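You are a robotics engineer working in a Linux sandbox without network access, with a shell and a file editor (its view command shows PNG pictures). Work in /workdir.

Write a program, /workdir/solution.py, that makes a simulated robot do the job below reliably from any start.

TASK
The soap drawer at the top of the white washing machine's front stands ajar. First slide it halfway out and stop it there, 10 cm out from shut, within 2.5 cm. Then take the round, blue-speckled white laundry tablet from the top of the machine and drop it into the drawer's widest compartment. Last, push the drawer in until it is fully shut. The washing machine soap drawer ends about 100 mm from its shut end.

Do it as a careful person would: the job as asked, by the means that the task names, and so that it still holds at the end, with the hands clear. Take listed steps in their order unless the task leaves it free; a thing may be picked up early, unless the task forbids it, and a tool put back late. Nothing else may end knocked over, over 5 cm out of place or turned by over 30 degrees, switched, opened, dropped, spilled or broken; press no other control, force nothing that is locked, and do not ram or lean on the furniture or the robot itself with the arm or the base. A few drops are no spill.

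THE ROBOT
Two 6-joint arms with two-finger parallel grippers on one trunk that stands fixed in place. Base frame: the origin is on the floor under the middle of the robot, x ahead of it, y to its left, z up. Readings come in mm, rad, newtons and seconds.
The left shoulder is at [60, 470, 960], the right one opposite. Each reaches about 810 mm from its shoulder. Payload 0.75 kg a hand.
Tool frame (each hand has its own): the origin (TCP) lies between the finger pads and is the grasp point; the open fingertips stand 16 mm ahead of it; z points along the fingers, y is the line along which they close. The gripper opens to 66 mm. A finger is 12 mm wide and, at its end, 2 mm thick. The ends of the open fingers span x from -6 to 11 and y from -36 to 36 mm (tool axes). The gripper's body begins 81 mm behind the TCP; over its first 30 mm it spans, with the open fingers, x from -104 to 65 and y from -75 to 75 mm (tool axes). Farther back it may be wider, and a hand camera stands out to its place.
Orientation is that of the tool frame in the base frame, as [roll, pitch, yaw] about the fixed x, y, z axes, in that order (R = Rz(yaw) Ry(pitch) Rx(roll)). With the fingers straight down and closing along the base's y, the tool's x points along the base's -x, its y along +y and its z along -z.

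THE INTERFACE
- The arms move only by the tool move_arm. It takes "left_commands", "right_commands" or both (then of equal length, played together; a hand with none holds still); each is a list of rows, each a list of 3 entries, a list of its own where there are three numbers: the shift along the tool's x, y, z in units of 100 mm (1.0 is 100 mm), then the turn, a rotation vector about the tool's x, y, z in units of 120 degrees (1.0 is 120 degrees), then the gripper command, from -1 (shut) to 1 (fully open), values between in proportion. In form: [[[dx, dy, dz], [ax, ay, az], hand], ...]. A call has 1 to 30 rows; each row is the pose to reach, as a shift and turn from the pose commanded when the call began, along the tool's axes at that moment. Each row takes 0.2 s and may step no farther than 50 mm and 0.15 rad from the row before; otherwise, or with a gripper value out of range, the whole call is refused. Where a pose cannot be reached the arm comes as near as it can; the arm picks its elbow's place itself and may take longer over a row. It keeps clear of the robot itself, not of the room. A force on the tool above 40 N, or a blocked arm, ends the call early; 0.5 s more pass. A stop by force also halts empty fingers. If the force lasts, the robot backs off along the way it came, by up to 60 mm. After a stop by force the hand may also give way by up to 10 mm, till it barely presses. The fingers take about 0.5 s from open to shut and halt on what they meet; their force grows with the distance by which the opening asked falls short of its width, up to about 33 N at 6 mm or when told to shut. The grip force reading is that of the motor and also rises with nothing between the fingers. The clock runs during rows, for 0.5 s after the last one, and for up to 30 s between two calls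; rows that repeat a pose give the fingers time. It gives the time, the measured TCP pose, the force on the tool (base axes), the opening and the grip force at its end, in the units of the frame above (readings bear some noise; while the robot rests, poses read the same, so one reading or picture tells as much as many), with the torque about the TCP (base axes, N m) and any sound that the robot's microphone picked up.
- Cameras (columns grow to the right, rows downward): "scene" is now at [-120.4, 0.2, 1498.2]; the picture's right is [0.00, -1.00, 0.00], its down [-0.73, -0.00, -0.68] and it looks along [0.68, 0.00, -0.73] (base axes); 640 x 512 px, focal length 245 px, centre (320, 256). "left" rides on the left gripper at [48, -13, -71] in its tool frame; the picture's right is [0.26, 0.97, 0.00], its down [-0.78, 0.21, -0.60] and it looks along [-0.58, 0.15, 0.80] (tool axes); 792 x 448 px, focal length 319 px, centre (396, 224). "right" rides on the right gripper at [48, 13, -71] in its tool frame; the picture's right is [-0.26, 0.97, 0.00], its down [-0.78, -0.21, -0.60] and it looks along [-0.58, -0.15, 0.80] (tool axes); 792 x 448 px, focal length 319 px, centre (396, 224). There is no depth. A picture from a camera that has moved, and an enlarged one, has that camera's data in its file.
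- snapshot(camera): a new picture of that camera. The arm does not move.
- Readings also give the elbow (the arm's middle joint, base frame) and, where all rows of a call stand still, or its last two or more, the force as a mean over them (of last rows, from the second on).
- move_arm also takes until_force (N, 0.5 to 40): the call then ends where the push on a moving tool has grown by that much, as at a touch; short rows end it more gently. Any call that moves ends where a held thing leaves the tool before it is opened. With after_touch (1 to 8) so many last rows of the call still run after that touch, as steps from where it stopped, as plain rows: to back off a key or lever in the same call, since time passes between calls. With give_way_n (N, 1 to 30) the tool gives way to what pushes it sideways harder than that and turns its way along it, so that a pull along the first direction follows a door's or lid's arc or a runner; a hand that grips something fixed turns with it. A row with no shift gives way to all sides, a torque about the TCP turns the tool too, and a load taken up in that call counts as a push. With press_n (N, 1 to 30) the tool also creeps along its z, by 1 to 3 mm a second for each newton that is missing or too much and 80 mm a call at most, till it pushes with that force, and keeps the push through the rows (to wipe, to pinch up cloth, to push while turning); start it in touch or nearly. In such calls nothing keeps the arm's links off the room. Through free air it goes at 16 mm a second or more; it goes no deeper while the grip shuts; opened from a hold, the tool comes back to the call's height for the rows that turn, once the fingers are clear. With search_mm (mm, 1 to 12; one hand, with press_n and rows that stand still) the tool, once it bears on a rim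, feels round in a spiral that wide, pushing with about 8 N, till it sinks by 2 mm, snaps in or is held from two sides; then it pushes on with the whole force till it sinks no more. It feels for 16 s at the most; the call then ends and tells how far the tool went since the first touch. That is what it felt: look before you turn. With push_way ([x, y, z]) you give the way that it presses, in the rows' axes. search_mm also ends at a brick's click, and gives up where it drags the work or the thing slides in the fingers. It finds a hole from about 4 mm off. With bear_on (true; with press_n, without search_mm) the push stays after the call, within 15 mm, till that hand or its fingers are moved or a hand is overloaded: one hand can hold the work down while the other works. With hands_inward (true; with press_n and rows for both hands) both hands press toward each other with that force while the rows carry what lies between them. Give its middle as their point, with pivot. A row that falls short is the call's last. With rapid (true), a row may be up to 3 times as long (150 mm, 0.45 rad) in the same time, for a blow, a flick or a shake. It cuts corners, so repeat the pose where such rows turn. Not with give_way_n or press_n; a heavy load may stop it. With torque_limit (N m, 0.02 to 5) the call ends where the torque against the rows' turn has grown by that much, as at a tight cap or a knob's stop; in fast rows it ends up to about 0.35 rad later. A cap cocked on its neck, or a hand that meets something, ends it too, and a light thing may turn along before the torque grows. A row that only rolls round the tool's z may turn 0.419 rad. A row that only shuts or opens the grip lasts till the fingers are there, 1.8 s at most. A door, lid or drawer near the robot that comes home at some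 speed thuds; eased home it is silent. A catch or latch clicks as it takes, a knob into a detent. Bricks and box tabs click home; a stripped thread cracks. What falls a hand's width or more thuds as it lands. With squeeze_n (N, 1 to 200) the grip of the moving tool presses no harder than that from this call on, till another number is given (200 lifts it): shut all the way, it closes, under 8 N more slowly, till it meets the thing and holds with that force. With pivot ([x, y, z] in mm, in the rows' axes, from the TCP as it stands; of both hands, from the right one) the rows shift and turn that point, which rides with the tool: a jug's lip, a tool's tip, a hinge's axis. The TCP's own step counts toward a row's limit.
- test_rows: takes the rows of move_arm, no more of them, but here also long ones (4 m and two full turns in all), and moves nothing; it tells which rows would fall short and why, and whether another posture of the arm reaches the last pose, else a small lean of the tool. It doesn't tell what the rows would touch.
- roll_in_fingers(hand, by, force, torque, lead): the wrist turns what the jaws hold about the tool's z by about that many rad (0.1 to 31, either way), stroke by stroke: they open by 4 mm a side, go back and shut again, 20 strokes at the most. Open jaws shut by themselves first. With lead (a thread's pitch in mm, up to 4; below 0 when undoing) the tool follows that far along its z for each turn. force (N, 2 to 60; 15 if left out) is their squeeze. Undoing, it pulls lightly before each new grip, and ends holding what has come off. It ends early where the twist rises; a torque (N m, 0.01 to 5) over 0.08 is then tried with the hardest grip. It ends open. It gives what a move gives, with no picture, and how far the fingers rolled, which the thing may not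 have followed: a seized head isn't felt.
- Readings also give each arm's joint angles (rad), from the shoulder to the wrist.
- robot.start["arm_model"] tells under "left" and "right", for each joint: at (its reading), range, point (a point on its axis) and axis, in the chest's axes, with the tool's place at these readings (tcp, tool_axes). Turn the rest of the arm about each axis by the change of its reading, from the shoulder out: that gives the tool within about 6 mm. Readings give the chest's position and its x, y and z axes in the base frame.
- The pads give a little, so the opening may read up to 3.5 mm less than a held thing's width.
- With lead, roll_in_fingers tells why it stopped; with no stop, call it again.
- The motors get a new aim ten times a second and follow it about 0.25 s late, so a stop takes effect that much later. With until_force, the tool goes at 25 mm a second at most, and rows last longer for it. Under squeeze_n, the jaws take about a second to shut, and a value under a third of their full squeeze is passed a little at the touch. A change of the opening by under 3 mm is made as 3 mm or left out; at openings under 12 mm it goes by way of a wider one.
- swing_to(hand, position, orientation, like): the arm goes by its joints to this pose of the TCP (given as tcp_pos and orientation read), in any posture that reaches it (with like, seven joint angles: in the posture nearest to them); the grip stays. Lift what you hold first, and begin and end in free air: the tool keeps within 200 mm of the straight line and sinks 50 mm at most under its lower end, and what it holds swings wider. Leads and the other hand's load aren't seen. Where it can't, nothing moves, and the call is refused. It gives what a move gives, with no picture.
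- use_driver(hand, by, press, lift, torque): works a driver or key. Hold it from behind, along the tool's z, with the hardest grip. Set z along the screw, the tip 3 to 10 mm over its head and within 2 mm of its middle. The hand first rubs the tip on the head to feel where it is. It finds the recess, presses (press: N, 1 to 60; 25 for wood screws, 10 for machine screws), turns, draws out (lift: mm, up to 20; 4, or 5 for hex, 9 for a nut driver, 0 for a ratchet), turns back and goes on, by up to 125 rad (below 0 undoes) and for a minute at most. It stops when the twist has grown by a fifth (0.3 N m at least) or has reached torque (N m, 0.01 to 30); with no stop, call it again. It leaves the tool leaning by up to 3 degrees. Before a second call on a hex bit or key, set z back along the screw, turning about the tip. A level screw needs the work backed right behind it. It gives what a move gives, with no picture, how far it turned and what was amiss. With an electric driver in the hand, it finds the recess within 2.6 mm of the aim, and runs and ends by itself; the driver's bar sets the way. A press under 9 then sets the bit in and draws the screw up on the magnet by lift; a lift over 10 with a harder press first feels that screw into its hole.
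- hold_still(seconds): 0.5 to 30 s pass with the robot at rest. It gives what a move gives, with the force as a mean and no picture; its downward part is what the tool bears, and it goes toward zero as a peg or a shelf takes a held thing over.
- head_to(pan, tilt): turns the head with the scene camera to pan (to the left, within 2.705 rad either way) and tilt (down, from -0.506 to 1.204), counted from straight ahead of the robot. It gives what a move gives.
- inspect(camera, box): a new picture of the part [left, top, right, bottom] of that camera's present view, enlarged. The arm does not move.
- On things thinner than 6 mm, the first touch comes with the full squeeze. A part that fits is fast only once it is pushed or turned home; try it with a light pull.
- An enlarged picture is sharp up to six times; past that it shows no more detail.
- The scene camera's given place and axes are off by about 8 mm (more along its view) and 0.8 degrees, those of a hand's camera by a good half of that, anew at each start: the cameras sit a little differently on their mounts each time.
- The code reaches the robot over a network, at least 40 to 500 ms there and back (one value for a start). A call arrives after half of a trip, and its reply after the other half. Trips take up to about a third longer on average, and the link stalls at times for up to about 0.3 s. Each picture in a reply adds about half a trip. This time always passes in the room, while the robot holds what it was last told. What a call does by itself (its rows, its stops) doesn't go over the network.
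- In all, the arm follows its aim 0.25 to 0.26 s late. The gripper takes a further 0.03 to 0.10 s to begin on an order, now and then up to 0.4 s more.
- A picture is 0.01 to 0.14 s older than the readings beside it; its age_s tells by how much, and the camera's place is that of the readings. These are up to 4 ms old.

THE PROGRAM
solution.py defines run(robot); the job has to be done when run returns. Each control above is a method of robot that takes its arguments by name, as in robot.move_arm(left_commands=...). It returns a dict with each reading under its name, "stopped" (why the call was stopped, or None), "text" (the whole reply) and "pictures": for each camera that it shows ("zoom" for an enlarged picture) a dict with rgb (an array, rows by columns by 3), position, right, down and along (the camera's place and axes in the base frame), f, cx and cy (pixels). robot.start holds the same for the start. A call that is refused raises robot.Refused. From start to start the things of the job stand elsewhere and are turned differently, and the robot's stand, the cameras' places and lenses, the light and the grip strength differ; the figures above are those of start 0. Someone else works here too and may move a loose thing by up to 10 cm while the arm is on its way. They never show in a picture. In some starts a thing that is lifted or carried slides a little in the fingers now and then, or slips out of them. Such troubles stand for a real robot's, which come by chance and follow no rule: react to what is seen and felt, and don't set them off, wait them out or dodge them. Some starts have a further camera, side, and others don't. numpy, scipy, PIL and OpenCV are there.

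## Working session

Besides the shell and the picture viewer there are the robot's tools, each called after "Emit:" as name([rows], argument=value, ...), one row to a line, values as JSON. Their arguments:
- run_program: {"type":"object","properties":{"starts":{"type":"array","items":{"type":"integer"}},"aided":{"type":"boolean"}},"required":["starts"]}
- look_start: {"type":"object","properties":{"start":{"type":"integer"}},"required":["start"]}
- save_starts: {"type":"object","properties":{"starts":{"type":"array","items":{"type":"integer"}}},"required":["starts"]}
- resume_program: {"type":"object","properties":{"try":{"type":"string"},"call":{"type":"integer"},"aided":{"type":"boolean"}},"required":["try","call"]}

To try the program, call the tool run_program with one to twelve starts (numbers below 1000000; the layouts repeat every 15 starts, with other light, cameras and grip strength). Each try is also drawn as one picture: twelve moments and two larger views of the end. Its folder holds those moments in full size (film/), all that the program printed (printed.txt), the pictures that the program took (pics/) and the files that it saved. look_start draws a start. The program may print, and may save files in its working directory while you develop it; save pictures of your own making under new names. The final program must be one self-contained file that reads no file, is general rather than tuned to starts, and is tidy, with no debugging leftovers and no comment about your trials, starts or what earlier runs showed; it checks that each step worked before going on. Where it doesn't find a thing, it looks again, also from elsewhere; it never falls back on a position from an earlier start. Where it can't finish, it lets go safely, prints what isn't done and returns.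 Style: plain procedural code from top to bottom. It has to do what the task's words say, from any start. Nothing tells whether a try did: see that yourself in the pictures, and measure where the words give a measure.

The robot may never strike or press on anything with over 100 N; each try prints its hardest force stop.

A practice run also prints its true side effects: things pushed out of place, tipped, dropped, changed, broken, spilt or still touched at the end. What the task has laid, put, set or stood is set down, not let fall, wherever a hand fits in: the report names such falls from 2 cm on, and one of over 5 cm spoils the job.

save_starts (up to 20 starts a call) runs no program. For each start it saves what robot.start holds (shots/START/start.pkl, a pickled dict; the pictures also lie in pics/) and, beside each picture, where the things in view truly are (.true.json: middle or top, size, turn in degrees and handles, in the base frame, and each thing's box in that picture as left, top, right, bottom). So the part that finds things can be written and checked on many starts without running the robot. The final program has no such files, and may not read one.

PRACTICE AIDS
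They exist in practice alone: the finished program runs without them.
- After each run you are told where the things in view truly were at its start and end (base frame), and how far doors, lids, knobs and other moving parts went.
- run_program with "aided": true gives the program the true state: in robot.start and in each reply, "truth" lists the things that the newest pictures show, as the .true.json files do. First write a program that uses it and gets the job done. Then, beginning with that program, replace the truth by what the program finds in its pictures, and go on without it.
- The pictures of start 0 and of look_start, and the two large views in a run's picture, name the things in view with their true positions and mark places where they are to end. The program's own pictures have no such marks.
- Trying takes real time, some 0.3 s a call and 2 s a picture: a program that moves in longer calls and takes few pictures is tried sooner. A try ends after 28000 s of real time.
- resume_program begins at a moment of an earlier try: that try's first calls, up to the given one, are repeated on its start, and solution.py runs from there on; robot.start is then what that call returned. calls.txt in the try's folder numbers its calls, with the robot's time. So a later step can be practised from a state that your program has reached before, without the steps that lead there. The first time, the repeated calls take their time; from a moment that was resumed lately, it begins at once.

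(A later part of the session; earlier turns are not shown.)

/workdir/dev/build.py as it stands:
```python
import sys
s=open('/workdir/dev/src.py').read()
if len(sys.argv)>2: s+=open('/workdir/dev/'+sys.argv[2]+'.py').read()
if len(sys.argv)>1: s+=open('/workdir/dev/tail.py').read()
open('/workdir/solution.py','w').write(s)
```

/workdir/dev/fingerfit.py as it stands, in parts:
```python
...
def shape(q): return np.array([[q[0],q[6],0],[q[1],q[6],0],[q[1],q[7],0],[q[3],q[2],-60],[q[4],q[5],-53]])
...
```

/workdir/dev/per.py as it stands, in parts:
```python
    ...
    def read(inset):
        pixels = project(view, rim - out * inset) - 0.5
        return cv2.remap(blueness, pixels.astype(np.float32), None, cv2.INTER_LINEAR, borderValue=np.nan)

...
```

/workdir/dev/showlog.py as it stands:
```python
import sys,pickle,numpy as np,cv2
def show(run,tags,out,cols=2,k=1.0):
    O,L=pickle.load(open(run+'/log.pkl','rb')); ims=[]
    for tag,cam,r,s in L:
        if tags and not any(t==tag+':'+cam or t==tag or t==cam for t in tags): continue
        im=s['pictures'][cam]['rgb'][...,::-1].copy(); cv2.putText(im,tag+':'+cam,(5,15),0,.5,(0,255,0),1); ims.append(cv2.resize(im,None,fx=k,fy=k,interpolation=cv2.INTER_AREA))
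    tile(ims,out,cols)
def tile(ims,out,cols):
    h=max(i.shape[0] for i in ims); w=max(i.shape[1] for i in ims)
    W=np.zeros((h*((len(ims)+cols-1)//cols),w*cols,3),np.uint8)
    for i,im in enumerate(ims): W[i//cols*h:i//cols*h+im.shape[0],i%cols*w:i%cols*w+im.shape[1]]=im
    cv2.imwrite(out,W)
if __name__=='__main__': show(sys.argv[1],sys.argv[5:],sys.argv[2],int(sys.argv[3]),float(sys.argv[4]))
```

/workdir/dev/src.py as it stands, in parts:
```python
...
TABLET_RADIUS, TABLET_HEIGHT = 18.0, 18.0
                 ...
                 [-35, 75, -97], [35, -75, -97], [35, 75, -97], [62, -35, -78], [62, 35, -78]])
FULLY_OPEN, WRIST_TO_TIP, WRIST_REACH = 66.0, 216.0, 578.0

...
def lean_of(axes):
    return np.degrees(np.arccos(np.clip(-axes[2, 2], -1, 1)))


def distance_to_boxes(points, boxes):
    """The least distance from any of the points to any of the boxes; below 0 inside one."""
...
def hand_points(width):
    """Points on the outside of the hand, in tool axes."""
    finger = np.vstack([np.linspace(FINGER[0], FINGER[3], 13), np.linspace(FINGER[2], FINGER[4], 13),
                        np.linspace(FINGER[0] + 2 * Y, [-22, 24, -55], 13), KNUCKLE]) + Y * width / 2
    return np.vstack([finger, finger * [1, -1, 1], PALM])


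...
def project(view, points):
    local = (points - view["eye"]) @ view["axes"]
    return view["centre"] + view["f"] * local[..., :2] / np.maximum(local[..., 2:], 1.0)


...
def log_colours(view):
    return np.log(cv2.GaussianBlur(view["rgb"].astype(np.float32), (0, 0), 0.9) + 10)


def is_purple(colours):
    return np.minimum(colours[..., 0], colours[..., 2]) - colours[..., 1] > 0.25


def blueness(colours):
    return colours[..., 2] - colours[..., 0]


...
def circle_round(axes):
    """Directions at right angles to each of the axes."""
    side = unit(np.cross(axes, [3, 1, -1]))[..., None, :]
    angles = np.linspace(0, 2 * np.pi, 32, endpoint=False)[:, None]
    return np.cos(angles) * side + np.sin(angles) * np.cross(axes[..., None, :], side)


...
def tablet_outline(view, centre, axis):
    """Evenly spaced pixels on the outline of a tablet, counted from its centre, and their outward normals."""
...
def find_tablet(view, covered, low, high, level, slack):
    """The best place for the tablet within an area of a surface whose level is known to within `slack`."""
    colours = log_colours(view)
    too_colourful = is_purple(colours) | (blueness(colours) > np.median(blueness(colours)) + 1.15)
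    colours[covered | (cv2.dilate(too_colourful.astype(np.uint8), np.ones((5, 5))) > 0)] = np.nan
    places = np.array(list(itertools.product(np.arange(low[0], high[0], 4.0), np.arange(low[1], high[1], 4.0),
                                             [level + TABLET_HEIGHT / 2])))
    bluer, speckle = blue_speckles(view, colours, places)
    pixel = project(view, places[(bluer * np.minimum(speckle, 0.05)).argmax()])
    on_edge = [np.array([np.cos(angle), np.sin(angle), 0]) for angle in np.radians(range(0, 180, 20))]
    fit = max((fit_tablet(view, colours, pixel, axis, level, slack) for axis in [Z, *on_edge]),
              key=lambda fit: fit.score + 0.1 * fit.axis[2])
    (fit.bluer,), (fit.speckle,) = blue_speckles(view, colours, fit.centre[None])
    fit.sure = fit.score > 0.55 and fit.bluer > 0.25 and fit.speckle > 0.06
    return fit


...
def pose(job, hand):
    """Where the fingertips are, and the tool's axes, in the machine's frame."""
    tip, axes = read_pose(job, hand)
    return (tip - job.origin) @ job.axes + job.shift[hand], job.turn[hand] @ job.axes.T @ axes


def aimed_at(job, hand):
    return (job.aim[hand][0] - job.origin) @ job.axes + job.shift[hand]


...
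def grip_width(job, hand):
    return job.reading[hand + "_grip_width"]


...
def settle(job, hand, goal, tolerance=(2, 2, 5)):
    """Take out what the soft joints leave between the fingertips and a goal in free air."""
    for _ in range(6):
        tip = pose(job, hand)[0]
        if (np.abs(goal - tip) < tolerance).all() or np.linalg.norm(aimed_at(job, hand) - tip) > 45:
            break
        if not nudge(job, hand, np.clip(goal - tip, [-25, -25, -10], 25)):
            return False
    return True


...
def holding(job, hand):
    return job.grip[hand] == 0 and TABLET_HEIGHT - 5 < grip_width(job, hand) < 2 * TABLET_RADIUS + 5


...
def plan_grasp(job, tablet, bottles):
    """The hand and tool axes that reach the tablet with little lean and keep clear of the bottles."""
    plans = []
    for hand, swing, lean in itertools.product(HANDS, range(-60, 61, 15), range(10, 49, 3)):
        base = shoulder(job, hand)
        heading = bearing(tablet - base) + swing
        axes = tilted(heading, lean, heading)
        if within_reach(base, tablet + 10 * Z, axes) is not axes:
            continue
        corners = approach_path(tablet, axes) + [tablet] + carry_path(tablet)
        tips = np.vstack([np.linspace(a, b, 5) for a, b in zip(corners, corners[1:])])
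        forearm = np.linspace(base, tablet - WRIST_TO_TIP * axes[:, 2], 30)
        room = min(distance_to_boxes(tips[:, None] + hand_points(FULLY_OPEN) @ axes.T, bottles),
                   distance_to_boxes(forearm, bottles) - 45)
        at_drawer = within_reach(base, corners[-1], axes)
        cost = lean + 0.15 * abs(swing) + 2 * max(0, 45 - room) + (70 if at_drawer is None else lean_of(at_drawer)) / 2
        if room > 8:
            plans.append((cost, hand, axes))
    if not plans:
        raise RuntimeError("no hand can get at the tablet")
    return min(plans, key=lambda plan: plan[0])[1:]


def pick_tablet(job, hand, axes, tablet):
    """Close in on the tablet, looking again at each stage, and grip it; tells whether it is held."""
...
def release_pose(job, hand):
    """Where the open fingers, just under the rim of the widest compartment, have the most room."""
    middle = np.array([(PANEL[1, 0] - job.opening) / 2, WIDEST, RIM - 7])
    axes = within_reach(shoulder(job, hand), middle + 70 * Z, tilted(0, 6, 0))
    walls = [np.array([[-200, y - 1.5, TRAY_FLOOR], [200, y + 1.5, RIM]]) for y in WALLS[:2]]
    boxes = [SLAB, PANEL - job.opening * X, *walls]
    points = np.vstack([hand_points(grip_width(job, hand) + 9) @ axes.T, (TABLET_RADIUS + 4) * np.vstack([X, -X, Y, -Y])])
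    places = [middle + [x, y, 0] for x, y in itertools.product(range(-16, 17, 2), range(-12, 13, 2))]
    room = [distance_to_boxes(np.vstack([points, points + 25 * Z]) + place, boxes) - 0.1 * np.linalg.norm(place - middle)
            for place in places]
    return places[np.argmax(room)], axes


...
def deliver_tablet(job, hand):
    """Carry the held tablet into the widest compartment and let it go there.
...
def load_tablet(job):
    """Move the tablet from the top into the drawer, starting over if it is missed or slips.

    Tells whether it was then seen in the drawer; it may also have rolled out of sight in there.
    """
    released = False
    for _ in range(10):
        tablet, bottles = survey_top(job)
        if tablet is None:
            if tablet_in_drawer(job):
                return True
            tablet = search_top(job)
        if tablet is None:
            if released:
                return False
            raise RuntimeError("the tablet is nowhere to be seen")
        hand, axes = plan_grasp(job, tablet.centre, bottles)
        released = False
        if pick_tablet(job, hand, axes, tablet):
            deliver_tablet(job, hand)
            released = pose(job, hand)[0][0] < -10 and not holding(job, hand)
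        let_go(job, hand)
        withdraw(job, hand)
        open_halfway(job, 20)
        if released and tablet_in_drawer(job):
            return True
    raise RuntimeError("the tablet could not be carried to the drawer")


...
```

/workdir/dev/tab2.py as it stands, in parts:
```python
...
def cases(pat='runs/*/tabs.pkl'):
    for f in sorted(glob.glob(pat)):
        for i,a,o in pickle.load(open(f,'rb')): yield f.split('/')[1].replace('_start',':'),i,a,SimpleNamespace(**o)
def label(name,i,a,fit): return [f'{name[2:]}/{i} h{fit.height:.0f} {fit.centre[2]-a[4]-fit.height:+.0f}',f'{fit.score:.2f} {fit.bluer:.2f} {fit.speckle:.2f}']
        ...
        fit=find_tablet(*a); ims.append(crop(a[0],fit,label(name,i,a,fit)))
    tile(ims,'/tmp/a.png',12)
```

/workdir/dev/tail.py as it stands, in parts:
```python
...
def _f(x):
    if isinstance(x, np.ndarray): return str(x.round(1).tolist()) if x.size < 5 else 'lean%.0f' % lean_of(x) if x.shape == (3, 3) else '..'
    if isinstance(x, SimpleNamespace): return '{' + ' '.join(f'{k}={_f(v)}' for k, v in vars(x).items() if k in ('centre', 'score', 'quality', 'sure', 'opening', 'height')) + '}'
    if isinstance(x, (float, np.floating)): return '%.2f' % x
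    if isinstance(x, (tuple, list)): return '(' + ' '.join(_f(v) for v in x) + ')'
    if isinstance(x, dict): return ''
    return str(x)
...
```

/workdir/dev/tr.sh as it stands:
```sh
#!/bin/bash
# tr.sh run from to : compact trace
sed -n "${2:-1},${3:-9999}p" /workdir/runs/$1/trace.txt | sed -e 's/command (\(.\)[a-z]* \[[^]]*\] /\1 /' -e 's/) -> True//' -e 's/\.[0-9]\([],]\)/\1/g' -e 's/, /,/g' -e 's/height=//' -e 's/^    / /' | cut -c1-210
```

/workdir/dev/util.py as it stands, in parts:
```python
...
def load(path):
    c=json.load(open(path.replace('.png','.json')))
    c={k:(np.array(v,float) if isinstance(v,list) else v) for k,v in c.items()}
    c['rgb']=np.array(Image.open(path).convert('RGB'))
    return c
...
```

```bash
cd /workdir && python - <<'E'
import glob,pickle,numpy as np
from scipy.spatial.transform import Rotation
for f in sorted(glob.glob('runs/0[01][18]_*/calls.pkl')):
    s,L,_=pickle.load(open(f,'rb')); out=[]
    for h in('left','right'):
        rows=[]
        for i,(n,k,r) in enumerate(L):
            if n!='move_arm' or h+'_commands' not in k: continue
            R=Rotation.from_euler('xyz',r[h+'_orientation']).as_matrix(); w=np.array(r[h+'_tcp_pos'])-200*R[:,2]
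            d=np.linalg.norm(w-[60,470 if h=='left' else -470,960])
            if r[h+'_tcp_pos'][2]>870 or r[h+'_grip_width']>25: rows.append((d,np.linalg.norm(r[h+'_ft_force'])))
        a=np.array(rows)
        out.append(h[0]+' '+' '.join('%d:%s'%(lo,'%2.0f'%a[m,1].max() if (m:=(a[:,0]>=lo)&(a[:,0]<lo+30)).any() else '--') for lo in range(440,590,30)))
    print(f.split('/')[1].ljust(12),' | '.join(out))
E
grep -h "force stops" -r runs/*/printed.txt | head -3; python - <<'E'
import glob,pickle,numpy as np
for f in sorted(glob.glob('/workdir/runs/00[567]*/calls.txt')):
    t=open(f).read(); print(f.split('/')[3], t.count('stopped'), end='; ')
E
sed -n 95,100p runs/011_start5/calls.txt | cut -c1-200; dev/tr.sh 011_start5 | grep -B3 -A1 'passed its' | cut -c1-150
```

```text
008_start0   l 440:-- 470:22 500:24 530:-- 560:24 | r 440:13 470:-- 500:-- 530: 5 560:34
008_start13  l 440:22 470: 9 500:24 530:10 560:32 | r 440:-- 470:-- 500:-- 530:-- 560:--
008_start9   l 440:18 470:20 500:20 530:22 560:28 | r 440:-- 470:-- 500:-- 530:-- 560:--
011_start1   l 440:19 470: 9 500:21 530:21 560:-- | r 440:16 470:10 500:-- 530: 9 560:34
011_start3   l 440:22 470:11 500:24 530:26 560:-- | r 440:14 470:-- 500:-- 530:13 560:33
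011_start4   l 440:20 470:23 500:22 530:28 560:-- | r 440:-- 470:-- 500:-- 530:-- 560:34
011_start5   l 440:-- 470:-- 500:24 530:26 560:29 | r 440:27 470:21 500:22 530:36 560:39
011_start6   l 440:-- 470:25 500:28 530:26 560:34 | r 440:17 470:23 500:-- 530:10 560:34
011_start8   l 440:-- 470:-- 500:-- 530:-- 560:-- | r 440:20 470:21 500:23 530:26 560:34
005_start2 0; 006_start0 0; 006_start11 0; 006_start5 0; 006_start8 0; 007_start0 0; 007_start1 0; 007_start12 0; 007_start13 0; 007_start4 0; 007_start7 0; 007_start9 0; 95 121.5 s move_arm
96 122.5 s move_arm
97 122.7 s snapshot
98 124.0 s move_arm
99 125.1 s move_arm
100 125.9 s move_arm
find_tablet  -> {centre=[148,-307,867] 18.00 score=0.63 sure=True}
[104] look_for_tablet (right [105,-294,859]) -> None tip=[144,-308,905] off=[12,-0,50] w=65.9 shift=[0,0,54] turn=[0,0,0] q=0.35 mq=0.87
[104] pick_tablet (right lean10) -> False tip=[144,-308,905] off=[12,-0,50] w=65.9
 [105] r lean16) -> False tip=[138,-307,912] off=[0,0,0] w=65.9 F=[-24,-10,-0] stopped in row 2 (right hand): the force on the tool passed its limit a
 [106] r lean0 tip=[-230,-624,1107] off=[2,2,-7] w=65.9 F=[3,0,-4]  
--
 [130] r lean12 tip=[134,-316,905] off=[7,1,22] w=65.5 F=[12,6,22]  
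 [131] r lean12 tip=[134,-316,905] off=[11,2,31] w=65.5 F=[12,7,26]  
 [132] r lean12 tip=[134,-316,905] off=[15,3,40] w=65.9 F=[15,7,29]  
 [133] r lean12) -> False tip=[134,-316,905] off=[0,0,0] w=65.9 F=[11,6,4] stopped in row 1 (right hand): the force on the tool passed its limit at 40
[133] settle (right [130,-317,896] (2.50 2.50 5)) -> False tip=[134,-316,905] off=[0,0,0] w=65.9
```

```bash
cd /workdir && python - <<'E'
s=open('dev/src.py').read()
def rep(a,b):
    global s
    assert s.count(a)==1,(s.count(a),a)
    s=s.replace(a,b)
rep("fit.sure = fit.score > 0.55 and fit.bluer > 0.25 and fit.speckle > 0.06","fit.sure = fit.score > 0.5 and fit.bluer > 0.15 and fit.speckle > 0.06")
rep('''    pixel = project(view, places[(bluer * np.minimum(speckle, 0.05)).argmax()])
''','''    likeness = bluer * np.minimum(speckle, 0.05)
    if likeness.max() <= 0:
        return SimpleNamespace(centre=places[0], sure=False)
    pixel = project(view, places[likeness.argmax()])
''')
rep("66.0, 216.0, 578.0","66.0, 216.0, 575.0")
rep('''        if (np.abs(goal - tip) < tolerance).all() or np.linalg.norm(aimed_at(job, hand) - tip) > 45:
            break
''','''        held_off = tip - aimed_at(job, hand)
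        if (np.abs(goal - tip) < tolerance).all() or held_off[2] > 16 or np.linalg.norm(held_off) > 45:
            break
''')
rep('''        forearm = np.linspace(base, tablet - WRIST_TO_TIP * axes[:, 2], 30)
''','''        wrist = tablet - WRIST_TO_TIP * axes[:, 2]
''')
rep("distance_to_boxes(forearm, bottles) - 45)","distance_to_boxes(np.linspace(base, wrist, 30), bottles) - 45)")
rep('''        cost = lean + 0.15 * abs(swing) + 2 * max(0, 45 - room) + (70 if at_drawer is None else lean_of(at_drawer)) / 2
''','''        cost = (lean + 0.15 * abs(swing) + 2 * max(0, 45 - room) + 0.5 * max(0, np.linalg.norm(wrist - base) - 545)
                + (70 if at_drawer is None else lean_of(at_drawer)) / 2)
''')
rep('''        released = False
        if pick_tablet(job, hand, axes, tablet):
            deliver_tablet(job, hand)
            released = pose(job, hand)[0][0] < -10 and not holding(job, hand)
''','''        shift = job.shift[hand]
        if pick_tablet(job, hand, axes, tablet):
            deliver_tablet(job, hand)
            released = pose(job, hand)[0][0] < -10 and not holding(job, hand)
        else:
            job.shift[hand], released = shift, False
''')
rep('''    points = np.vstack([hand_points(grip_width(job, hand) + 9) @ axes.T, (TABLET_RADIUS + 4) * np.vstack([X, -X, Y, -Y])])
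    places = [middle + [x, y, 0] for x, y in itertools.product(range(-16, 17, 2), range(-12, 13, 2))]
    room = [distance_to_boxes(np.vstack([points, points + 25 * Z]) + place, boxes) - 0.1 * np.linalg.norm(place - middle)
            for place in places]
''','''    points = np.vstack([hand_points(grip_width(job, hand) + 9) @ axes.T, (TABLET_RADIUS + 4) * circle_round(Z)])
    points = np.vstack([points, points + 25 * Z])
    places = [middle + [x, y, 0] for x, y in itertools.product(range(-16, 17, 2), range(-12, 13, 2))]
    room = [distance_to_boxes(points + place, boxes) - 0.1 * np.linalg.norm(place - middle) for place in places]
''')
open('dev/src.py','w').write(s)
t=open('dev/tail.py').read().replace("'centre', 'score', 'quality', 'sure', 'opening', 'height'","'centre', 'score', 'quality', 'sure', 'opening', 'height', 'speckle'")
open('dev/tail.py','w').write(t)
E
python dev/build.py debug; awk 'length>120' dev/src.py; python -c "import solution"
```

```text
(no output)
```

Emit:
run_program(starts=[5,6,15,17,22,25,26,27,29])

```text
start 5: the program ran to its end; ended at 165 s after 108 calls; force stops 0; side effects: none; picture: runs/012_start5/film.png
truly, at the start (base frame, mm): washing machine soap drawer middle [527.0, -14.0, 770.0], slid to 40.0 (shut 0.0, open 200.0); laundry tablet middle [593.0, -195.0, 859.0], turned -117.0 degrees; washing machine soap drawer inside top [550.0, 30.0, 741.0], turned -90.0 degrees; washing machine program dial middle [476.0, -195.0, 776.0], turned to 0.0 degrees (shut 0.0, open 315.0)
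truly, at the end (base frame, mm): washing machine soap drawer middle [567.0, -14.0, 770.0], slid to 0.0 (shut 0.0, open 200.0); laundry tablet middle [540.0, 52.0, 750.0], turned -156.0 degrees; washing machine start button middle [484.0, -455.0, 760.0], slid to -0.0 (shut 0.0, open 2.0); tumble dryer water tank middle [538.0, -652.0, 768.0], slid to 0.0 (shut 0.0, open 200.0)
truly, parts that move: washing machine soap drawer slides from 0 (shut) to 200 (open) mm: 40 at the start, 0 to 99.4 on the way, 0 at the end; washing machine program dial turns from 0 (shut) to 315 (open) degrees: 0 at the start, 0 to 0 on the way, 0 at the end; tumble dryer water tank slides from 0 (shut) to 200 (open) mm: 0 at the start, 0 to 0 on the way, 0 at the end; washing machine start button slides from 0 (shut) to 2 (open) mm: -0 at the start, -0 to -0 on the way, -0 at the end; washing machine power button slides from 0 (shut) to 2 (open) mm: -0 at the start, -0 to -0 on the way, -0 at the end; washing machine door turns from 0 (shut) to 130 (open) degrees: 0 at the start, 0 to 0 on the way, 0 at the end
Done.

start 6: the program ran to its end; ended at 140 s after 92 calls; force stops 0; side effects: none; picture: runs/012_start6/film.png
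truly, at the start (base frame, mm): washing machine soap drawer middle [527.0, 36.0, 770.0], slid to 40.0 (shut 0.0, open 200.0); laundry tablet middle [578.0, -195.0, 859.0], turned -115.0 degrees; washing machine soap drawer inside top [550.0, 80.0, 741.0], turned -90.0 degrees; washing machine program dial middle [476.0, -145.0, 776.0], turned to 0.0 degrees (shut 0.0, open 315.0); washing machine power button middle [484.0, -300.0, 760.0], slid to -0.0 (shut 0.0, open 2.0); laundry detergent middle [740.0, -290.0, 991.0], turned -90.0 degrees; lid middle [740.0, -290.0, 1116.0], turned -90.0 degrees
truly, at the end (base frame, mm): washing machine soap drawer middle [567.0, 36.0, 770.0], slid to 0.0 (shut 0.0, open 200.0); laundry tablet middle [555.0, 68.0, 750.0], turned -158.0 degrees; washing machine start button middle [484.0, -405.0, 760.0], slid to -0.0 (shut 0.0, open 2.0); tumble dryer water tank middle [538.0, -602.0, 768.0], slid to 0.0 (shut 0.0, open 200.0)
truly, parts that move: washing machine soap drawer slides from 0 (shut) to 200 (open) mm: 40 at the start, 0 to 103.2 on the way, 0 at the end; washing machine program dial turns from 0 (shut) to 315 (open) degrees: 0 at the start, 0 to 0 on the way, 0 at the end; washing machine power button slides from 0 (shut) to 2 (open) mm: -0 at the start, -0 to -0 on the way, -0 at the end; tumble dryer water tank slides from 0 (shut) to 200 (open) mm: 0 at the start, 0 to 0 on the way, 0 at the end; tumble dryer program dial turns from 0 (shut) to 315 (open) degrees: 0 at the start, 0 to 0 on the way, 0 at the end; washing machine start button slides from 0 (shut) to 2 (open) mm: -0 at the start, -0 to -0 on the way, -0 at the end; washing machine door turns from 0 (shut) to 130 (open) degrees: 0 at the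 start, 0 to 0 on the way, 0 at the end
Done.

start 15: the program ran to its end; ended at 143 s after 97 calls; force stops 0; side effects: none; picture: runs/012_start15/film.png
truly, at the start (base frame, mm): washing machine soap drawer middle [527.0, 36.0, 770.0], slid to 40.0 (shut 0.0, open 200.0); laundry tablet middle [538.0, -63.0, 859.0], turned -79.0 degrees; washing machine soap drawer inside top [550.0, 80.0, 741.0], turned -90.0 degrees; washing machine program dial middle [476.0, -145.0, 776.0], turned to 0.0 degrees (shut 0.0, open 315.0); washing machine power button middle [484.0, -300.0, 760.0], slid to -0.0 (shut 0.0, open 2.0)
truly, at the end (base frame, mm): washing machine soap drawer middle [567.0, 36.0, 770.0], slid to 0.0 (shut 0.0, open 200.0); laundry tablet middle [552.0, 76.0, 750.0], turned -137.0 degrees; washing machine start button middle [484.0, -405.0, 760.0], slid to -0.0 (shut 0.0, open 2.0); tumble dryer water tank middle [538.0, -601.0, 768.0], slid to 0.0 (shut 0.0, open 200.0); tumble dryer program dial middle [456.0, -785.0, 776.0], turned to 0.0 degrees (shut 0.0, open 315.0)
truly, parts that move: washing machine soap drawer slides from 0 (shut) to 200 (open) mm: 40 at the start, -0 to 98.7 on the way, 0 at the end; washing machine program dial turns from 0 (shut) to 315 (open) degrees: 0 at the start, 0 to 0 on the way, 0 at the end; washing machine power button slides from 0 (shut) to 2 (open) mm: -0 at the start, -0 to -0 on the way, -0 at the end; washing machine start button slides from 0 (shut) to 2 (open) mm: -0 at the start, -0 to -0 on the way, -0 at the end; tumble dryer water tank slides from 0 (shut) to 200 (open) mm: 0 at the start, 0 to 0 on the way, 0 at the end; tumble dryer program dial turns from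 0 (shut) to 315 (open) degrees: 0 at the start, 0 to 0 on the way, 0 at the end; washing machine door turns from 0 (shut) to 130 (open) degrees: 0 at the start, 0 to 0 on the way, 0 at the end
Done.

start 17: the program ran to its end; ended at 167 s after 92 calls; force stops 0; side effects: none; picture: runs/012_start17/film.png
truly, at the start (base frame, mm): washing machine soap drawer middle [477.0, 36.0, 770.0], slid to 40.0 (shut 0.0, open 200.0); laundry tablet middle [480.0, -51.0, 859.0], turned 52.0 degrees; washing machine soap drawer inside top [500.0, 80.0, 741.0], turned -90.0 degrees; washing machine program dial middle [426.0, -145.0, 776.0], turned to 0.0 degrees (shut 0.0, open 315.0); washing machine power button middle [434.0, -300.0, 760.0], slid to -0.0 (shut 0.0, open 2.0)
truly, at the end (base frame, mm): washing machine soap drawer middle [517.0, 36.0, 770.0], slid to -0.0 (shut 0.0, open 200.0); laundry tablet middle [495.0, 100.0, 750.0], turned 17.0 degrees; washing machine start button middle [434.0, -405.0, 760.0], slid to -0.0 (shut 0.0, open 2.0); tumble dryer water tank middle [488.0, -601.0, 768.0], slid to 0.0 (shut 0.0, open 200.0); washing machine power button middle [434.0, -300.0, 760.0], slid to -0.0 (shut 0.0, open 2.0); tumble dryer program dial middle [406.0, -785.0, 776.0], turned to 0.0 degrees (shut 0.0, open 315.0)
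truly, parts that move: washing machine soap drawer slides from 0 (shut) to 200 (open) mm: 40 at the start, -0 to 101.2 on the way, -0 at the end; washing machine program dial turns from 0 (shut) to 315 (open) degrees: 0 at the start, 0 to 0 on the way, 0 at the end; washing machine power button slides from 0 (shut) to 2 (open) mm: -0 at the start, -0 to -0 on the way, -0 at the end; washing machine start button slides from 0 (shut) to 2 (open) mm: -0 at the start, -0 to -0 on the way, -0 at the end; tumble dryer water tank slides from 0 (shut) to 200 (open) mm: 0 at the start, 0 to 0 on the way, 0 at the end; tumble dryer program dial turns from 0 (shut) to 315 (open) degrees: 0 at the start, 0 to 0 on the way, 0 at the end; washing machine door turns from 0 (shut) to 130 (open) degrees: 0 at the start, 0 to 0 on the way, 0 at the end
Done.

start 22: the program ran to its end; ended at 142 s after 95 calls; force stops 0; side effects: none; picture: runs/012_start22/film.png
truly, at the start (base frame, mm): washing machine soap drawer middle [427.0, 36.0, 770.0], slid to 40.0 (shut 0.0, open 200.0); laundry tablet middle [485.0, -58.0, 859.0], turned 114.0 degrees; washing machine soap drawer inside top [450.0, 80.0, 741.0], turned -90.0 degrees; washing machine program dial middle [376.0, -145.0, 776.0], turned to 0.0 degrees (shut 0.0, open 315.0); washing machine power button middle [384.0, -300.0, 760.0], slid to -0.0 (shut 0.0, open 2.0); lid middle [640.0, -290.0, 1116.0], turned -90.0 degrees; laundry detergent middle [640.0, -290.0, 991.0], turned -90.0 degrees; washing machine start button middle [384.0, -405.0, 760.0], slid to -0.0 (shut 0.0, open 2.0)
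truly, at the end (base frame, mm): washing machine soap drawer middle [467.0, 36.0, 770.0], slid to 0.0 (shut 0.0, open 200.0); laundry tablet middle [452.0, 99.0, 750.0], turned 72.0 degrees; tumble dryer water tank middle [438.0, -602.0, 768.0], slid to 0.0 (shut 0.0, open 200.0); washing machine power button middle [384.0, -300.0, 760.0], slid to -0.0 (shut 0.0, open 2.0); tumble dryer program dial middle [356.0, -785.0, 776.0], turned to 0.0 degrees (shut 0.0, open 315.0); face cloth middle [610.0, -693.0, 864.0], its own corners [[606.0, -611.0, 851.0], [607.0, -673.0, 851.0], [582.0, -802.0, 851.0], [708.0, -691.0, 851.0]], 51% lying open
truly, parts that move: washing machine soap drawer slides from 0 (shut) to 200 (open) mm: 40 at the start, 0 to 100.6 on the way, 0 at the end; washing machine program dial turns from 0 (shut) to 315 (open) degrees: 0 at the start, 0 to 0 on the way, 0 at the end; washing machine power button slides from 0 (shut) to 2 (open) mm: -0 at the start, -0 to -0 on the way, -0 at the end; washing machine start button slides from 0 (shut) to 2 (open) mm: -0 at the start, -0 to -0 on the way, -0 at the end; tumble dryer water tank slides from 0 (shut) to 200 (open) mm: 0 at the start, 0 to 0 on the way, 0 at the end; tumble dryer program dial turns from 0 (shut) to 315 (open) degrees: 0 at the start, 0 to 0 on the way, 0 at the end; washing machine door turns from 0 (shut) to 130 (open) degrees: 0 at the start, 0 to 0 on the way, 0 at the end
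Done.

start 25: the program ran to its end; ended at 150 s after 90 calls; force stops 0; side effects: none; picture: runs/012_start25/film.png
truly, at the start (base frame, mm): washing machine soap drawer middle [427.0, -14.0, 770.0], slid to 40.0 (shut 0.0, open 200.0); laundry tablet middle [568.0, -41.0, 859.0], turned 63.0 degrees; washing machine soap drawer inside top [450.0, 30.0, 741.0], turned -90.0 degrees; washing machine program dial middle [376.0, -195.0, 776.0], turned to 0.0 degrees (shut 0.0, open 315.0); lid middle [640.0, -340.0, 1116.0], turned -90.0 degrees
truly, at the end (base frame, mm): washing machine soap drawer middle [467.0, -14.0, 770.0], slid to 0.0 (shut 0.0, open 200.0); laundry tablet middle [438.0, 33.0, 750.0], turned 17.0 degrees; washing machine start button middle [384.0, -455.0, 760.0], slid to -0.0 (shut 0.0, open 2.0); washing machine power button middle [384.0, -350.0, 760.0], slid to -0.0 (shut 0.0, open 2.0); tumble dryer water tank middle [438.0, -652.0, 768.0], slid to 0.0 (shut 0.0, open 200.0); lid middle [640.0, -340.0, 1116.0], turned -90.0 degrees; laundry detergent middle [640.0, -340.0, 991.0], turned -90.0 degrees; tumble dryer program dial middle [356.0, -835.0, 776.0], turned to 0.0 degrees (shut 0.0, open 315.0)
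truly, parts that move: washing machine soap drawer slides from 0 (shut) to 200 (open) mm: 40 at the start, 0 to 100.8 on the way, 0 at the end; washing machine program dial turns from 0 (shut) to 315 (open) degrees: 0 at the start, 0 to 0 on the way, 0 at the end; washing machine start button slides from 0 (shut) to 2 (open) mm: -0 at the start, -0 to -0 on the way, -0 at the end; tumble dryer water tank slides from 0 (shut) to 200 (open) mm: 0 at the start, 0 to 0 on the way, 0 at the end; tumble dryer program dial turns from 0 (shut) to 315 (open) degrees: 0 at the start, 0 to 0 on the way, 0 at the end; washing machine power button slides from 0 (shut) to 2 (open) mm: -0 at the start, -0 to -0 on the way, -0 at the end; washing machine door turns from 0 (shut) to 130 (open) degrees: 0 at the start, 0 to 0 on the way, 0 at the end; washer water tap turns from 0 (shut) to 90 (open) degrees: 0 at the start, 0 to 0 on the way, 0 at the end
Done.

start 26: the program ran to its end; ended at 190 s after 101 calls; force stops 0; side effects: none; picture: runs/012_start26/film.png
truly, at the start (base frame, mm): washing machine soap drawer middle [427.0, -14.0, 770.0], slid to 40.0 (shut 0.0, open 200.0); laundry tablet middle [536.0, -67.0, 859.0], turned 157.0 degrees; washing machine soap drawer inside top [450.0, 30.0, 741.0], turned -90.0 degrees; washing machine program dial middle [376.0, -195.0, 776.0], turned to 0.0 degrees (shut 0.0, open 315.0); washing machine power button middle [384.0, -350.0, 760.0], slid to -0.0 (shut 0.0, open 2.0); laundry detergent middle [640.0, -340.0, 991.0], turned -90.0 degrees
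truly, at the end (base frame, mm): washing machine soap drawer middle [467.0, -14.0, 770.0], slid to -0.0 (shut 0.0, open 200.0); laundry tablet middle [441.0, 36.0, 750.0], turned 120.0 degrees; washing machine start button middle [384.0, -455.0, 760.0], slid to -0.0 (shut 0.0, open 2.0); washing machine power button middle [384.0, -350.0, 760.0], slid to -0.0 (shut 0.0, open 2.0); tumble dryer water tank middle [438.0, -652.0, 768.0], slid to 0.0 (shut 0.0, open 200.0); lid middle [640.0, -340.0, 1116.0], turned -90.0 degrees; tumble dryer program dial middle [356.0, -835.0, 776.0], turned to 0.0 degrees (shut 0.0, open 315.0); laundry detergent middle [640.0, -340.0, 991.0], turned -90.0 degrees
truly, parts that move: washing machine soap drawer slides from 0 (shut) to 200 (open) mm: 40 at the start, -0 to 99.5 on the way, -0 at the end; washing machine program dial turns from 0 (shut) to 315 (open) degrees: 0 at the start, 0 to 0 on the way, 0 at the end; washing machine power button slides from 0 (shut) to 2 (open) mm: -0 at the start, -0 to -0 on the way, -0 at the end; washing machine start button slides from 0 (shut) to 2 (open) mm: -0 at the start, -0 to -0 on the way, -0 at the end; tumble dryer water tank slides from 0 (shut) to 200 (open) mm: 0 at the start, 0 to 0 on the way, 0 at the end; tumble dryer program dial turns from 0 (shut) to 315 (open) degrees: 0 at the start, 0 to 0 on the way, 0 at the end; washing machine door turns from 0 (shut) to 130 (open) degrees: 0 at the start, 0 to 0 on the way, 0 at the end
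Done.

start 27: the program ran to its end; ended at 231 s after 147 calls; force stops 0; side effects: none; picture: runs/012_start27/film.png
truly, at the start (base frame, mm): washing machine soap drawer middle [427.0, 86.0, 770.0], slid to 40.0 (shut 0.0, open 200.0); laundry tablet middle [413.0, -8.0, 859.0], turned -94.0 degrees; washing machine soap drawer inside top [450.0, 130.0, 741.0], turned -90.0 degrees; washing machine program dial middle [376.0, -95.0, 776.0], turned to 0.0 degrees (shut 0.0, open 315.0); washing machine power button middle [384.0, -250.0, 760.0], slid to -0.0 (shut 0.0, open 2.0); laundry detergent middle [640.0, -240.0, 991.0], turned -90.0 degrees; lid middle [640.0, -240.0, 1116.0], turned -90.0 degrees; washing machine start button middle [384.0, -355.0, 760.0], slid to -0.0 (shut 0.0, open 2.0)
truly, at the end (base frame, mm): washing machine soap drawer middle [370.0, 86.0, 770.0], slid to 97.5 (shut 0.0, open 200.0); laundry tablet middle [332.0, 123.0, 759.0], turned 129.0 degrees; washing machine soap drawer inside top [393.0, 130.0, 741.0], turned -90.0 degrees; tumble dryer water tank middle [438.0, -552.0, 768.0], slid to 0.0 (shut 0.0, open 200.0); washing machine start button middle [384.0, -355.0, 760.0], slid to -0.0 (shut 0.0, open 2.0); tumble dryer program dial middle [356.0, -735.0, 776.0], turned to 0.0 degrees (shut 0.0, open 315.0); washing machine power button middle [384.0, -250.0, 760.0], slid to -0.0 (shut 0.0, open 2.0); face cloth middle [610.0, -643.0, 864.0], its own corners [[606.0, -561.0, 851.0], [607.0, -623.0, 851.0], [582.0, -752.0, 851.0], [708.0, -641.0, 851.0]], 51% lying open
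truly, parts that move: washing machine soap drawer slides from 0 (shut) to 200 (open) mm: 40 at the start, 40 to 97.5 on the way, 97.5 at the end; washing machine program dial turns from 0 (shut) to 315 (open) degrees: 0 at the start, 0 to 0 on the way, 0 at the end; washing machine power button slides from 0 (shut) to 2 (open) mm: -0 at the start, -0 to -0 on the way, -0 at the end; washing machine start button slides from 0 (shut) to 2 (open) mm: -0 at the start, -0 to -0 on the way, -0 at the end; tumble dryer water tank slides from 0 (shut) to 200 (open) mm: 0 at the start, 0 to 0 on the way, 0 at the end; tumble dryer program dial turns from 0 (shut) to 315 (open) degrees: 0 at the start, 0 to 0 on the way, 0 at the end; washing machine door turns from 0 (shut) to 130 (open) degrees: 0 at the start, 0 to 0 on the way, 0 at the end
Not done: drop the tablet into it, shut it (the tablet could not be carried to the drawer).

start 29: the program ran to its end; ended at 147 s after 90 calls; force stops 0; side effects: none; picture: runs/012_start29/film.png
truly, at the start (base frame, mm): washing machine soap drawer middle [527.0, 36.0, 770.0], slid to 40.0 (shut 0.0, open 200.0); laundry tablet middle [592.0, -113.0, 859.0], turned -28.0 degrees; washing machine soap drawer inside top [550.0, 80.0, 741.0], turned -90.0 degrees; washing machine program dial middle [476.0, -145.0, 776.0], turned to 0.0 degrees (shut 0.0, open 315.0); washing machine power button middle [484.0, -300.0, 760.0], slid to -0.0 (shut 0.0, open 2.0)
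truly, at the end (base frame, mm): washing machine soap drawer middle [567.0, 36.0, 770.0], slid to 0.0 (shut 0.0, open 200.0); laundry tablet middle [541.0, 79.0, 750.0], turned -75.0 degrees; washing machine start button middle [484.0, -405.0, 760.0], slid to -0.0 (shut 0.0, open 2.0); tumble dryer water tank middle [538.0, -602.0, 768.0], slid to 0.0 (shut 0.0, open 200.0); tumble dryer program dial middle [456.0, -785.0, 776.0], turned to 0.0 degrees (shut 0.0, open 315.0)
truly, parts that move: washing machine soap drawer slides from 0 (shut) to 200 (open) mm: 40 at the start, 0 to 98.6 on the way, 0 at the end; washing machine program dial turns from 0 (shut) to 315 (open) degrees: 0 at the start, 0 to 0 on the way, 0 at the end; washing machine power button slides from 0 (shut) to 2 (open) mm: -0 at the start, -0 to -0 on the way, -0 at the end; washing machine start button slides from 0 (shut) to 2 (open) mm: -0 at the start, -0 to -0 on the way, -0 at the end; tumble dryer water tank slides from 0 (shut) to 200 (open) mm: 0 at the start, 0 to 0 on the way, 0 at the end; tumble dryer program dial turns from 0 (shut) to 315 (open) degrees: 0 at the start, 0 to 0 on the way, 0 at the end; washing machine door turns from 0 (shut) to 130 (open) degrees: 0 at the start, 0 to 0 on the way, 0 at the end
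Done.
```

```bash
cd /workdir
dev/tr.sh 012_start27 | grep -n "" | sed -n '/deliver_tablet/,$p' | grep -v ': \[' | head -30 | cut -c1-170; dev/tr.sh 012_start27 | grep -B3 deliver_tablet | cut -c1-150; cat > dev/tab4.py <<'E'
from tab2 import *
ims=[]
lo,hi=int(sys.argv[2]),int(sys.argv[3])
for name,i,a,o in cases(f'runs/{sys.argv[1]}/tabs.pkl'):
    if lo<=i<=hi:
        if len(sys.argv)>4: o=find_tablet(*a)
        im=a[0]['rgb'][...,::-1].copy()
        if hasattr(o,'axis'):
            for q in tablet_outline(a[0],o.centre,o.axis)[0]+project(a[0],o.centre): cv2.circle(im,tuple(q.astype(int).tolist()),1,(0,255,0) if o.sure else (0,0,255),-1)
            cv2.putText(im,' '.join(label(name,i,a,o)),(5,20),0,.7,(0,255,255),2)
        ims.append(cv2.resize(im,None,fx=520/im.shape[1],fy=520/im.shape[1],interpolation=cv2.INTER_AREA))
tile(ims[:9],'/tmp/a.png',3)
E
```

```text
89:[70] deliver_tablet (right) -> None tip=[-40,-58,805] off=[0,2,7] w=43.2
92:[73] measure_drawer () -> 97.67
94:[75] locate_hand (left 8 tip=[-40,-68,912] off=[1,2,1] w=66.0 shift=[-2,17,-0] turn=[1,1,-2] q=0.70 mq=0.91
95:find_tablet  -> {centre=[-21,-85,752] 9.00 score=0.33 speckle=0.05 sure=False}
97:[78] locate_hand (left 8 tip=[-72,-66,900] off=[1,0,-9] w=66.0 shift=[-1,19,-0] turn=[0,0,-1] q=0.80 mq=0.91
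98:find_tablet  -> {centre=[12,-90,739] 9.00 score=0.25 speckle=0.07 sure=False}
100:[81] locate_hand (left 8 tip=[-42,-69,911] off=[-0,1,1] w=66.0 shift=[-2,19,-0] turn=[0,0,-1] q=0.82 mq=0.91
101:find_tablet  -> {centre=[3,-76,763] 9.00 score=0.24 speckle=0.02 sure=False}
103:[83] tablet_in_drawer () -> False
104:find_tablet  -> {centre=[223,-574,858] 9.00 score=0.19 speckle=0.01 sure=False}
105:find_tablet  -> {centre=[228,-570,861] 9.00 score=0.16 speckle=0.01 sure=False}
106:find_tablet  -> {centre=[-3,-574,856] 9.00 score=0.37 speckle=0.01 sure=False}
107:find_tablet  -> {centre=[-41,-554,870] 18.00 score=0.55 speckle=0.22 sure=True}
108:[86] survey_top () -> ({centre=[-41,-554,870] 18.00 score=0.55 speckle=0.22 sure=True} (..))
109:[86] plan_grasp ([-41,-554,870] (..)) -> (right lean10)
112:find_tablet  -> {centre=[-42,-633,871] 18.00 score=0.39 speckle=0.13 sure=False}
113:[89] look_for_tablet (right [-41,-554,870]) -> None tip=[-59,-563,955] off=[-5,-3,1] w=66.0 shift=[-0,6,-0] turn=[0,3,-2] q=0.82 mq=0.84
114:[89] pick_tablet (right lean10) -> False tip=[-59,-563,955] off=[-5,-3,1] w=66.0
116:[91] measure_drawer () -> 97.67
117:find_tablet  -> {centre=[-3,-574,856] 9.00 score=0.36 speckle=0.02 sure=False}
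118:find_tablet  -> {centre=[-38,-557,866] 18.00 score=0.53 speckle=0.20 sure=True}
119:[93] survey_top () -> ({centre=[-38,-557,866] 18.00 score=0.53 speckle=0.20 sure=True} (..))
120:[93] plan_grasp ([-38,-557,866] (..)) -> (right lean10)
123:find_tablet  -> {centre=[-39,-631,868] 18.00 score=0.38 speckle=0.13 sure=False}
124:[96] look_for_tablet (right [-38,-557,866]) -> None tip=[-54,-562,949] off=[-3,-0,-0] w=66.0 shift=[-0,6,-0] turn=[0,3,-2] q=0.37 mq=0.84
125:[96] pick_tablet (right lean10) -> False tip=[-54,-562,949] off=[-3,-0,-0] w=66.0
127:[98] measure_drawer () -> 97.68
128:find_tablet  -> {centre=[225,-575,856] 9.00 score=0.19 speckle=0.01 sure=False}
129:find_tablet  -> {centre=[234,-573,856] 9.00 score=0.17 speckle=0.01 sure=False}
130:find_tablet  -> {centre=[368,-18,865] 18.00 score=0.32 speckle=0.06 sure=False}
 [69] r lean35 tip=[-40,-57,809] off=[0,3,10] w=34.3 F=[2,3,4]  
[69] lower (right [-40,-57,808] tip=[-40,-57,809] off=[0,3,10] w=34.3
 [70] r lean35 tip=[-40,-58,805] off=[0,2,7] w=43.2 F=[-7,-16,2]  
[70] deliver_tablet (right) -> None tip=[-40,-58,805] off=[0,2,7] w=43.2
```

```bash
cd /workdir && python dev/tab4.py 012_start27 74 86
```

```text
(no output)
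```

View /tmp/a.png

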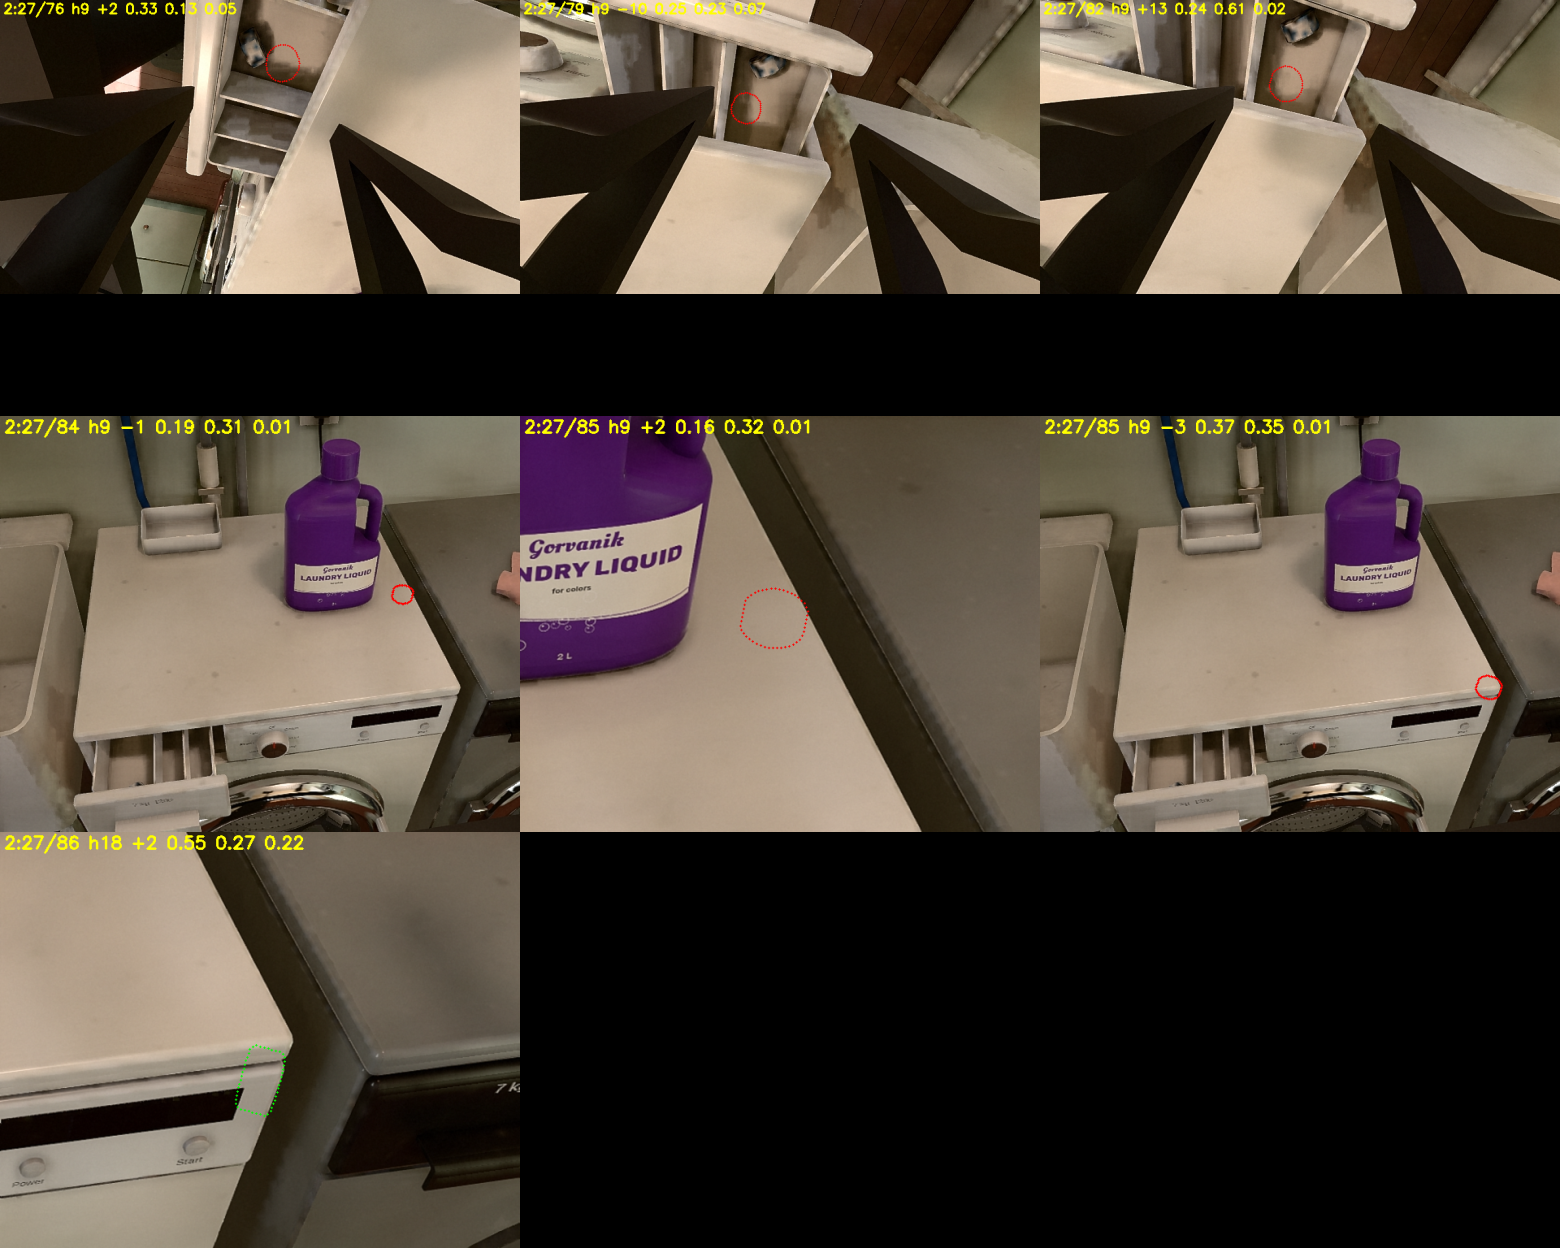

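```bash
cd /workdir && cat > dev/tab5.py <<'E'
from tab2 import *
want={('012:27',76),('012:27',79),('012:27',86),('012:27',84),('008:9',70),('011:8',66),('011:8',31),('008:0',29),('011:5',41)}
ims=[]
for name,i,a,o in cases():
    if (name,i) not in want: continue
    c=log_colours(a[0]); b=blueness(c); lum=c.mean(2)
    ref=np.median(b[lum>np.percentile(lum,60)])
    rgb=cv2.GaussianBlur(a[0]['rgb'].astype(np.float32),(0,0),.9)
    # linear excess of blue over what white would give, relative to a soft floor
    ex=(rgb[...,2]-rgb[...,0]*np.exp(ref))/(rgb.mean(2)+40)
    im=a[0]['rgb'][...,::-1].copy()//2
    im[ex>.06]=(0,160,0); im[ex>.12]=(0,255,255); im[ex>.2]=(0,0,255); im[is_purple(c)]=(90,0,90)
    cv2.putText(im,f'{name}/{i} {ref:.2f}',(5,20),0,.7,(255,255,255),2)
    ims.append(cv2.resize(im[:448],None,fx=500/im.shape[1],fy=500/im.shape[1],interpolation=cv2.INTER_AREA)[:290])
tile(ims,'/tmp/a.png',3)
E
python dev/tab5.py
```

```text
(no output)
```

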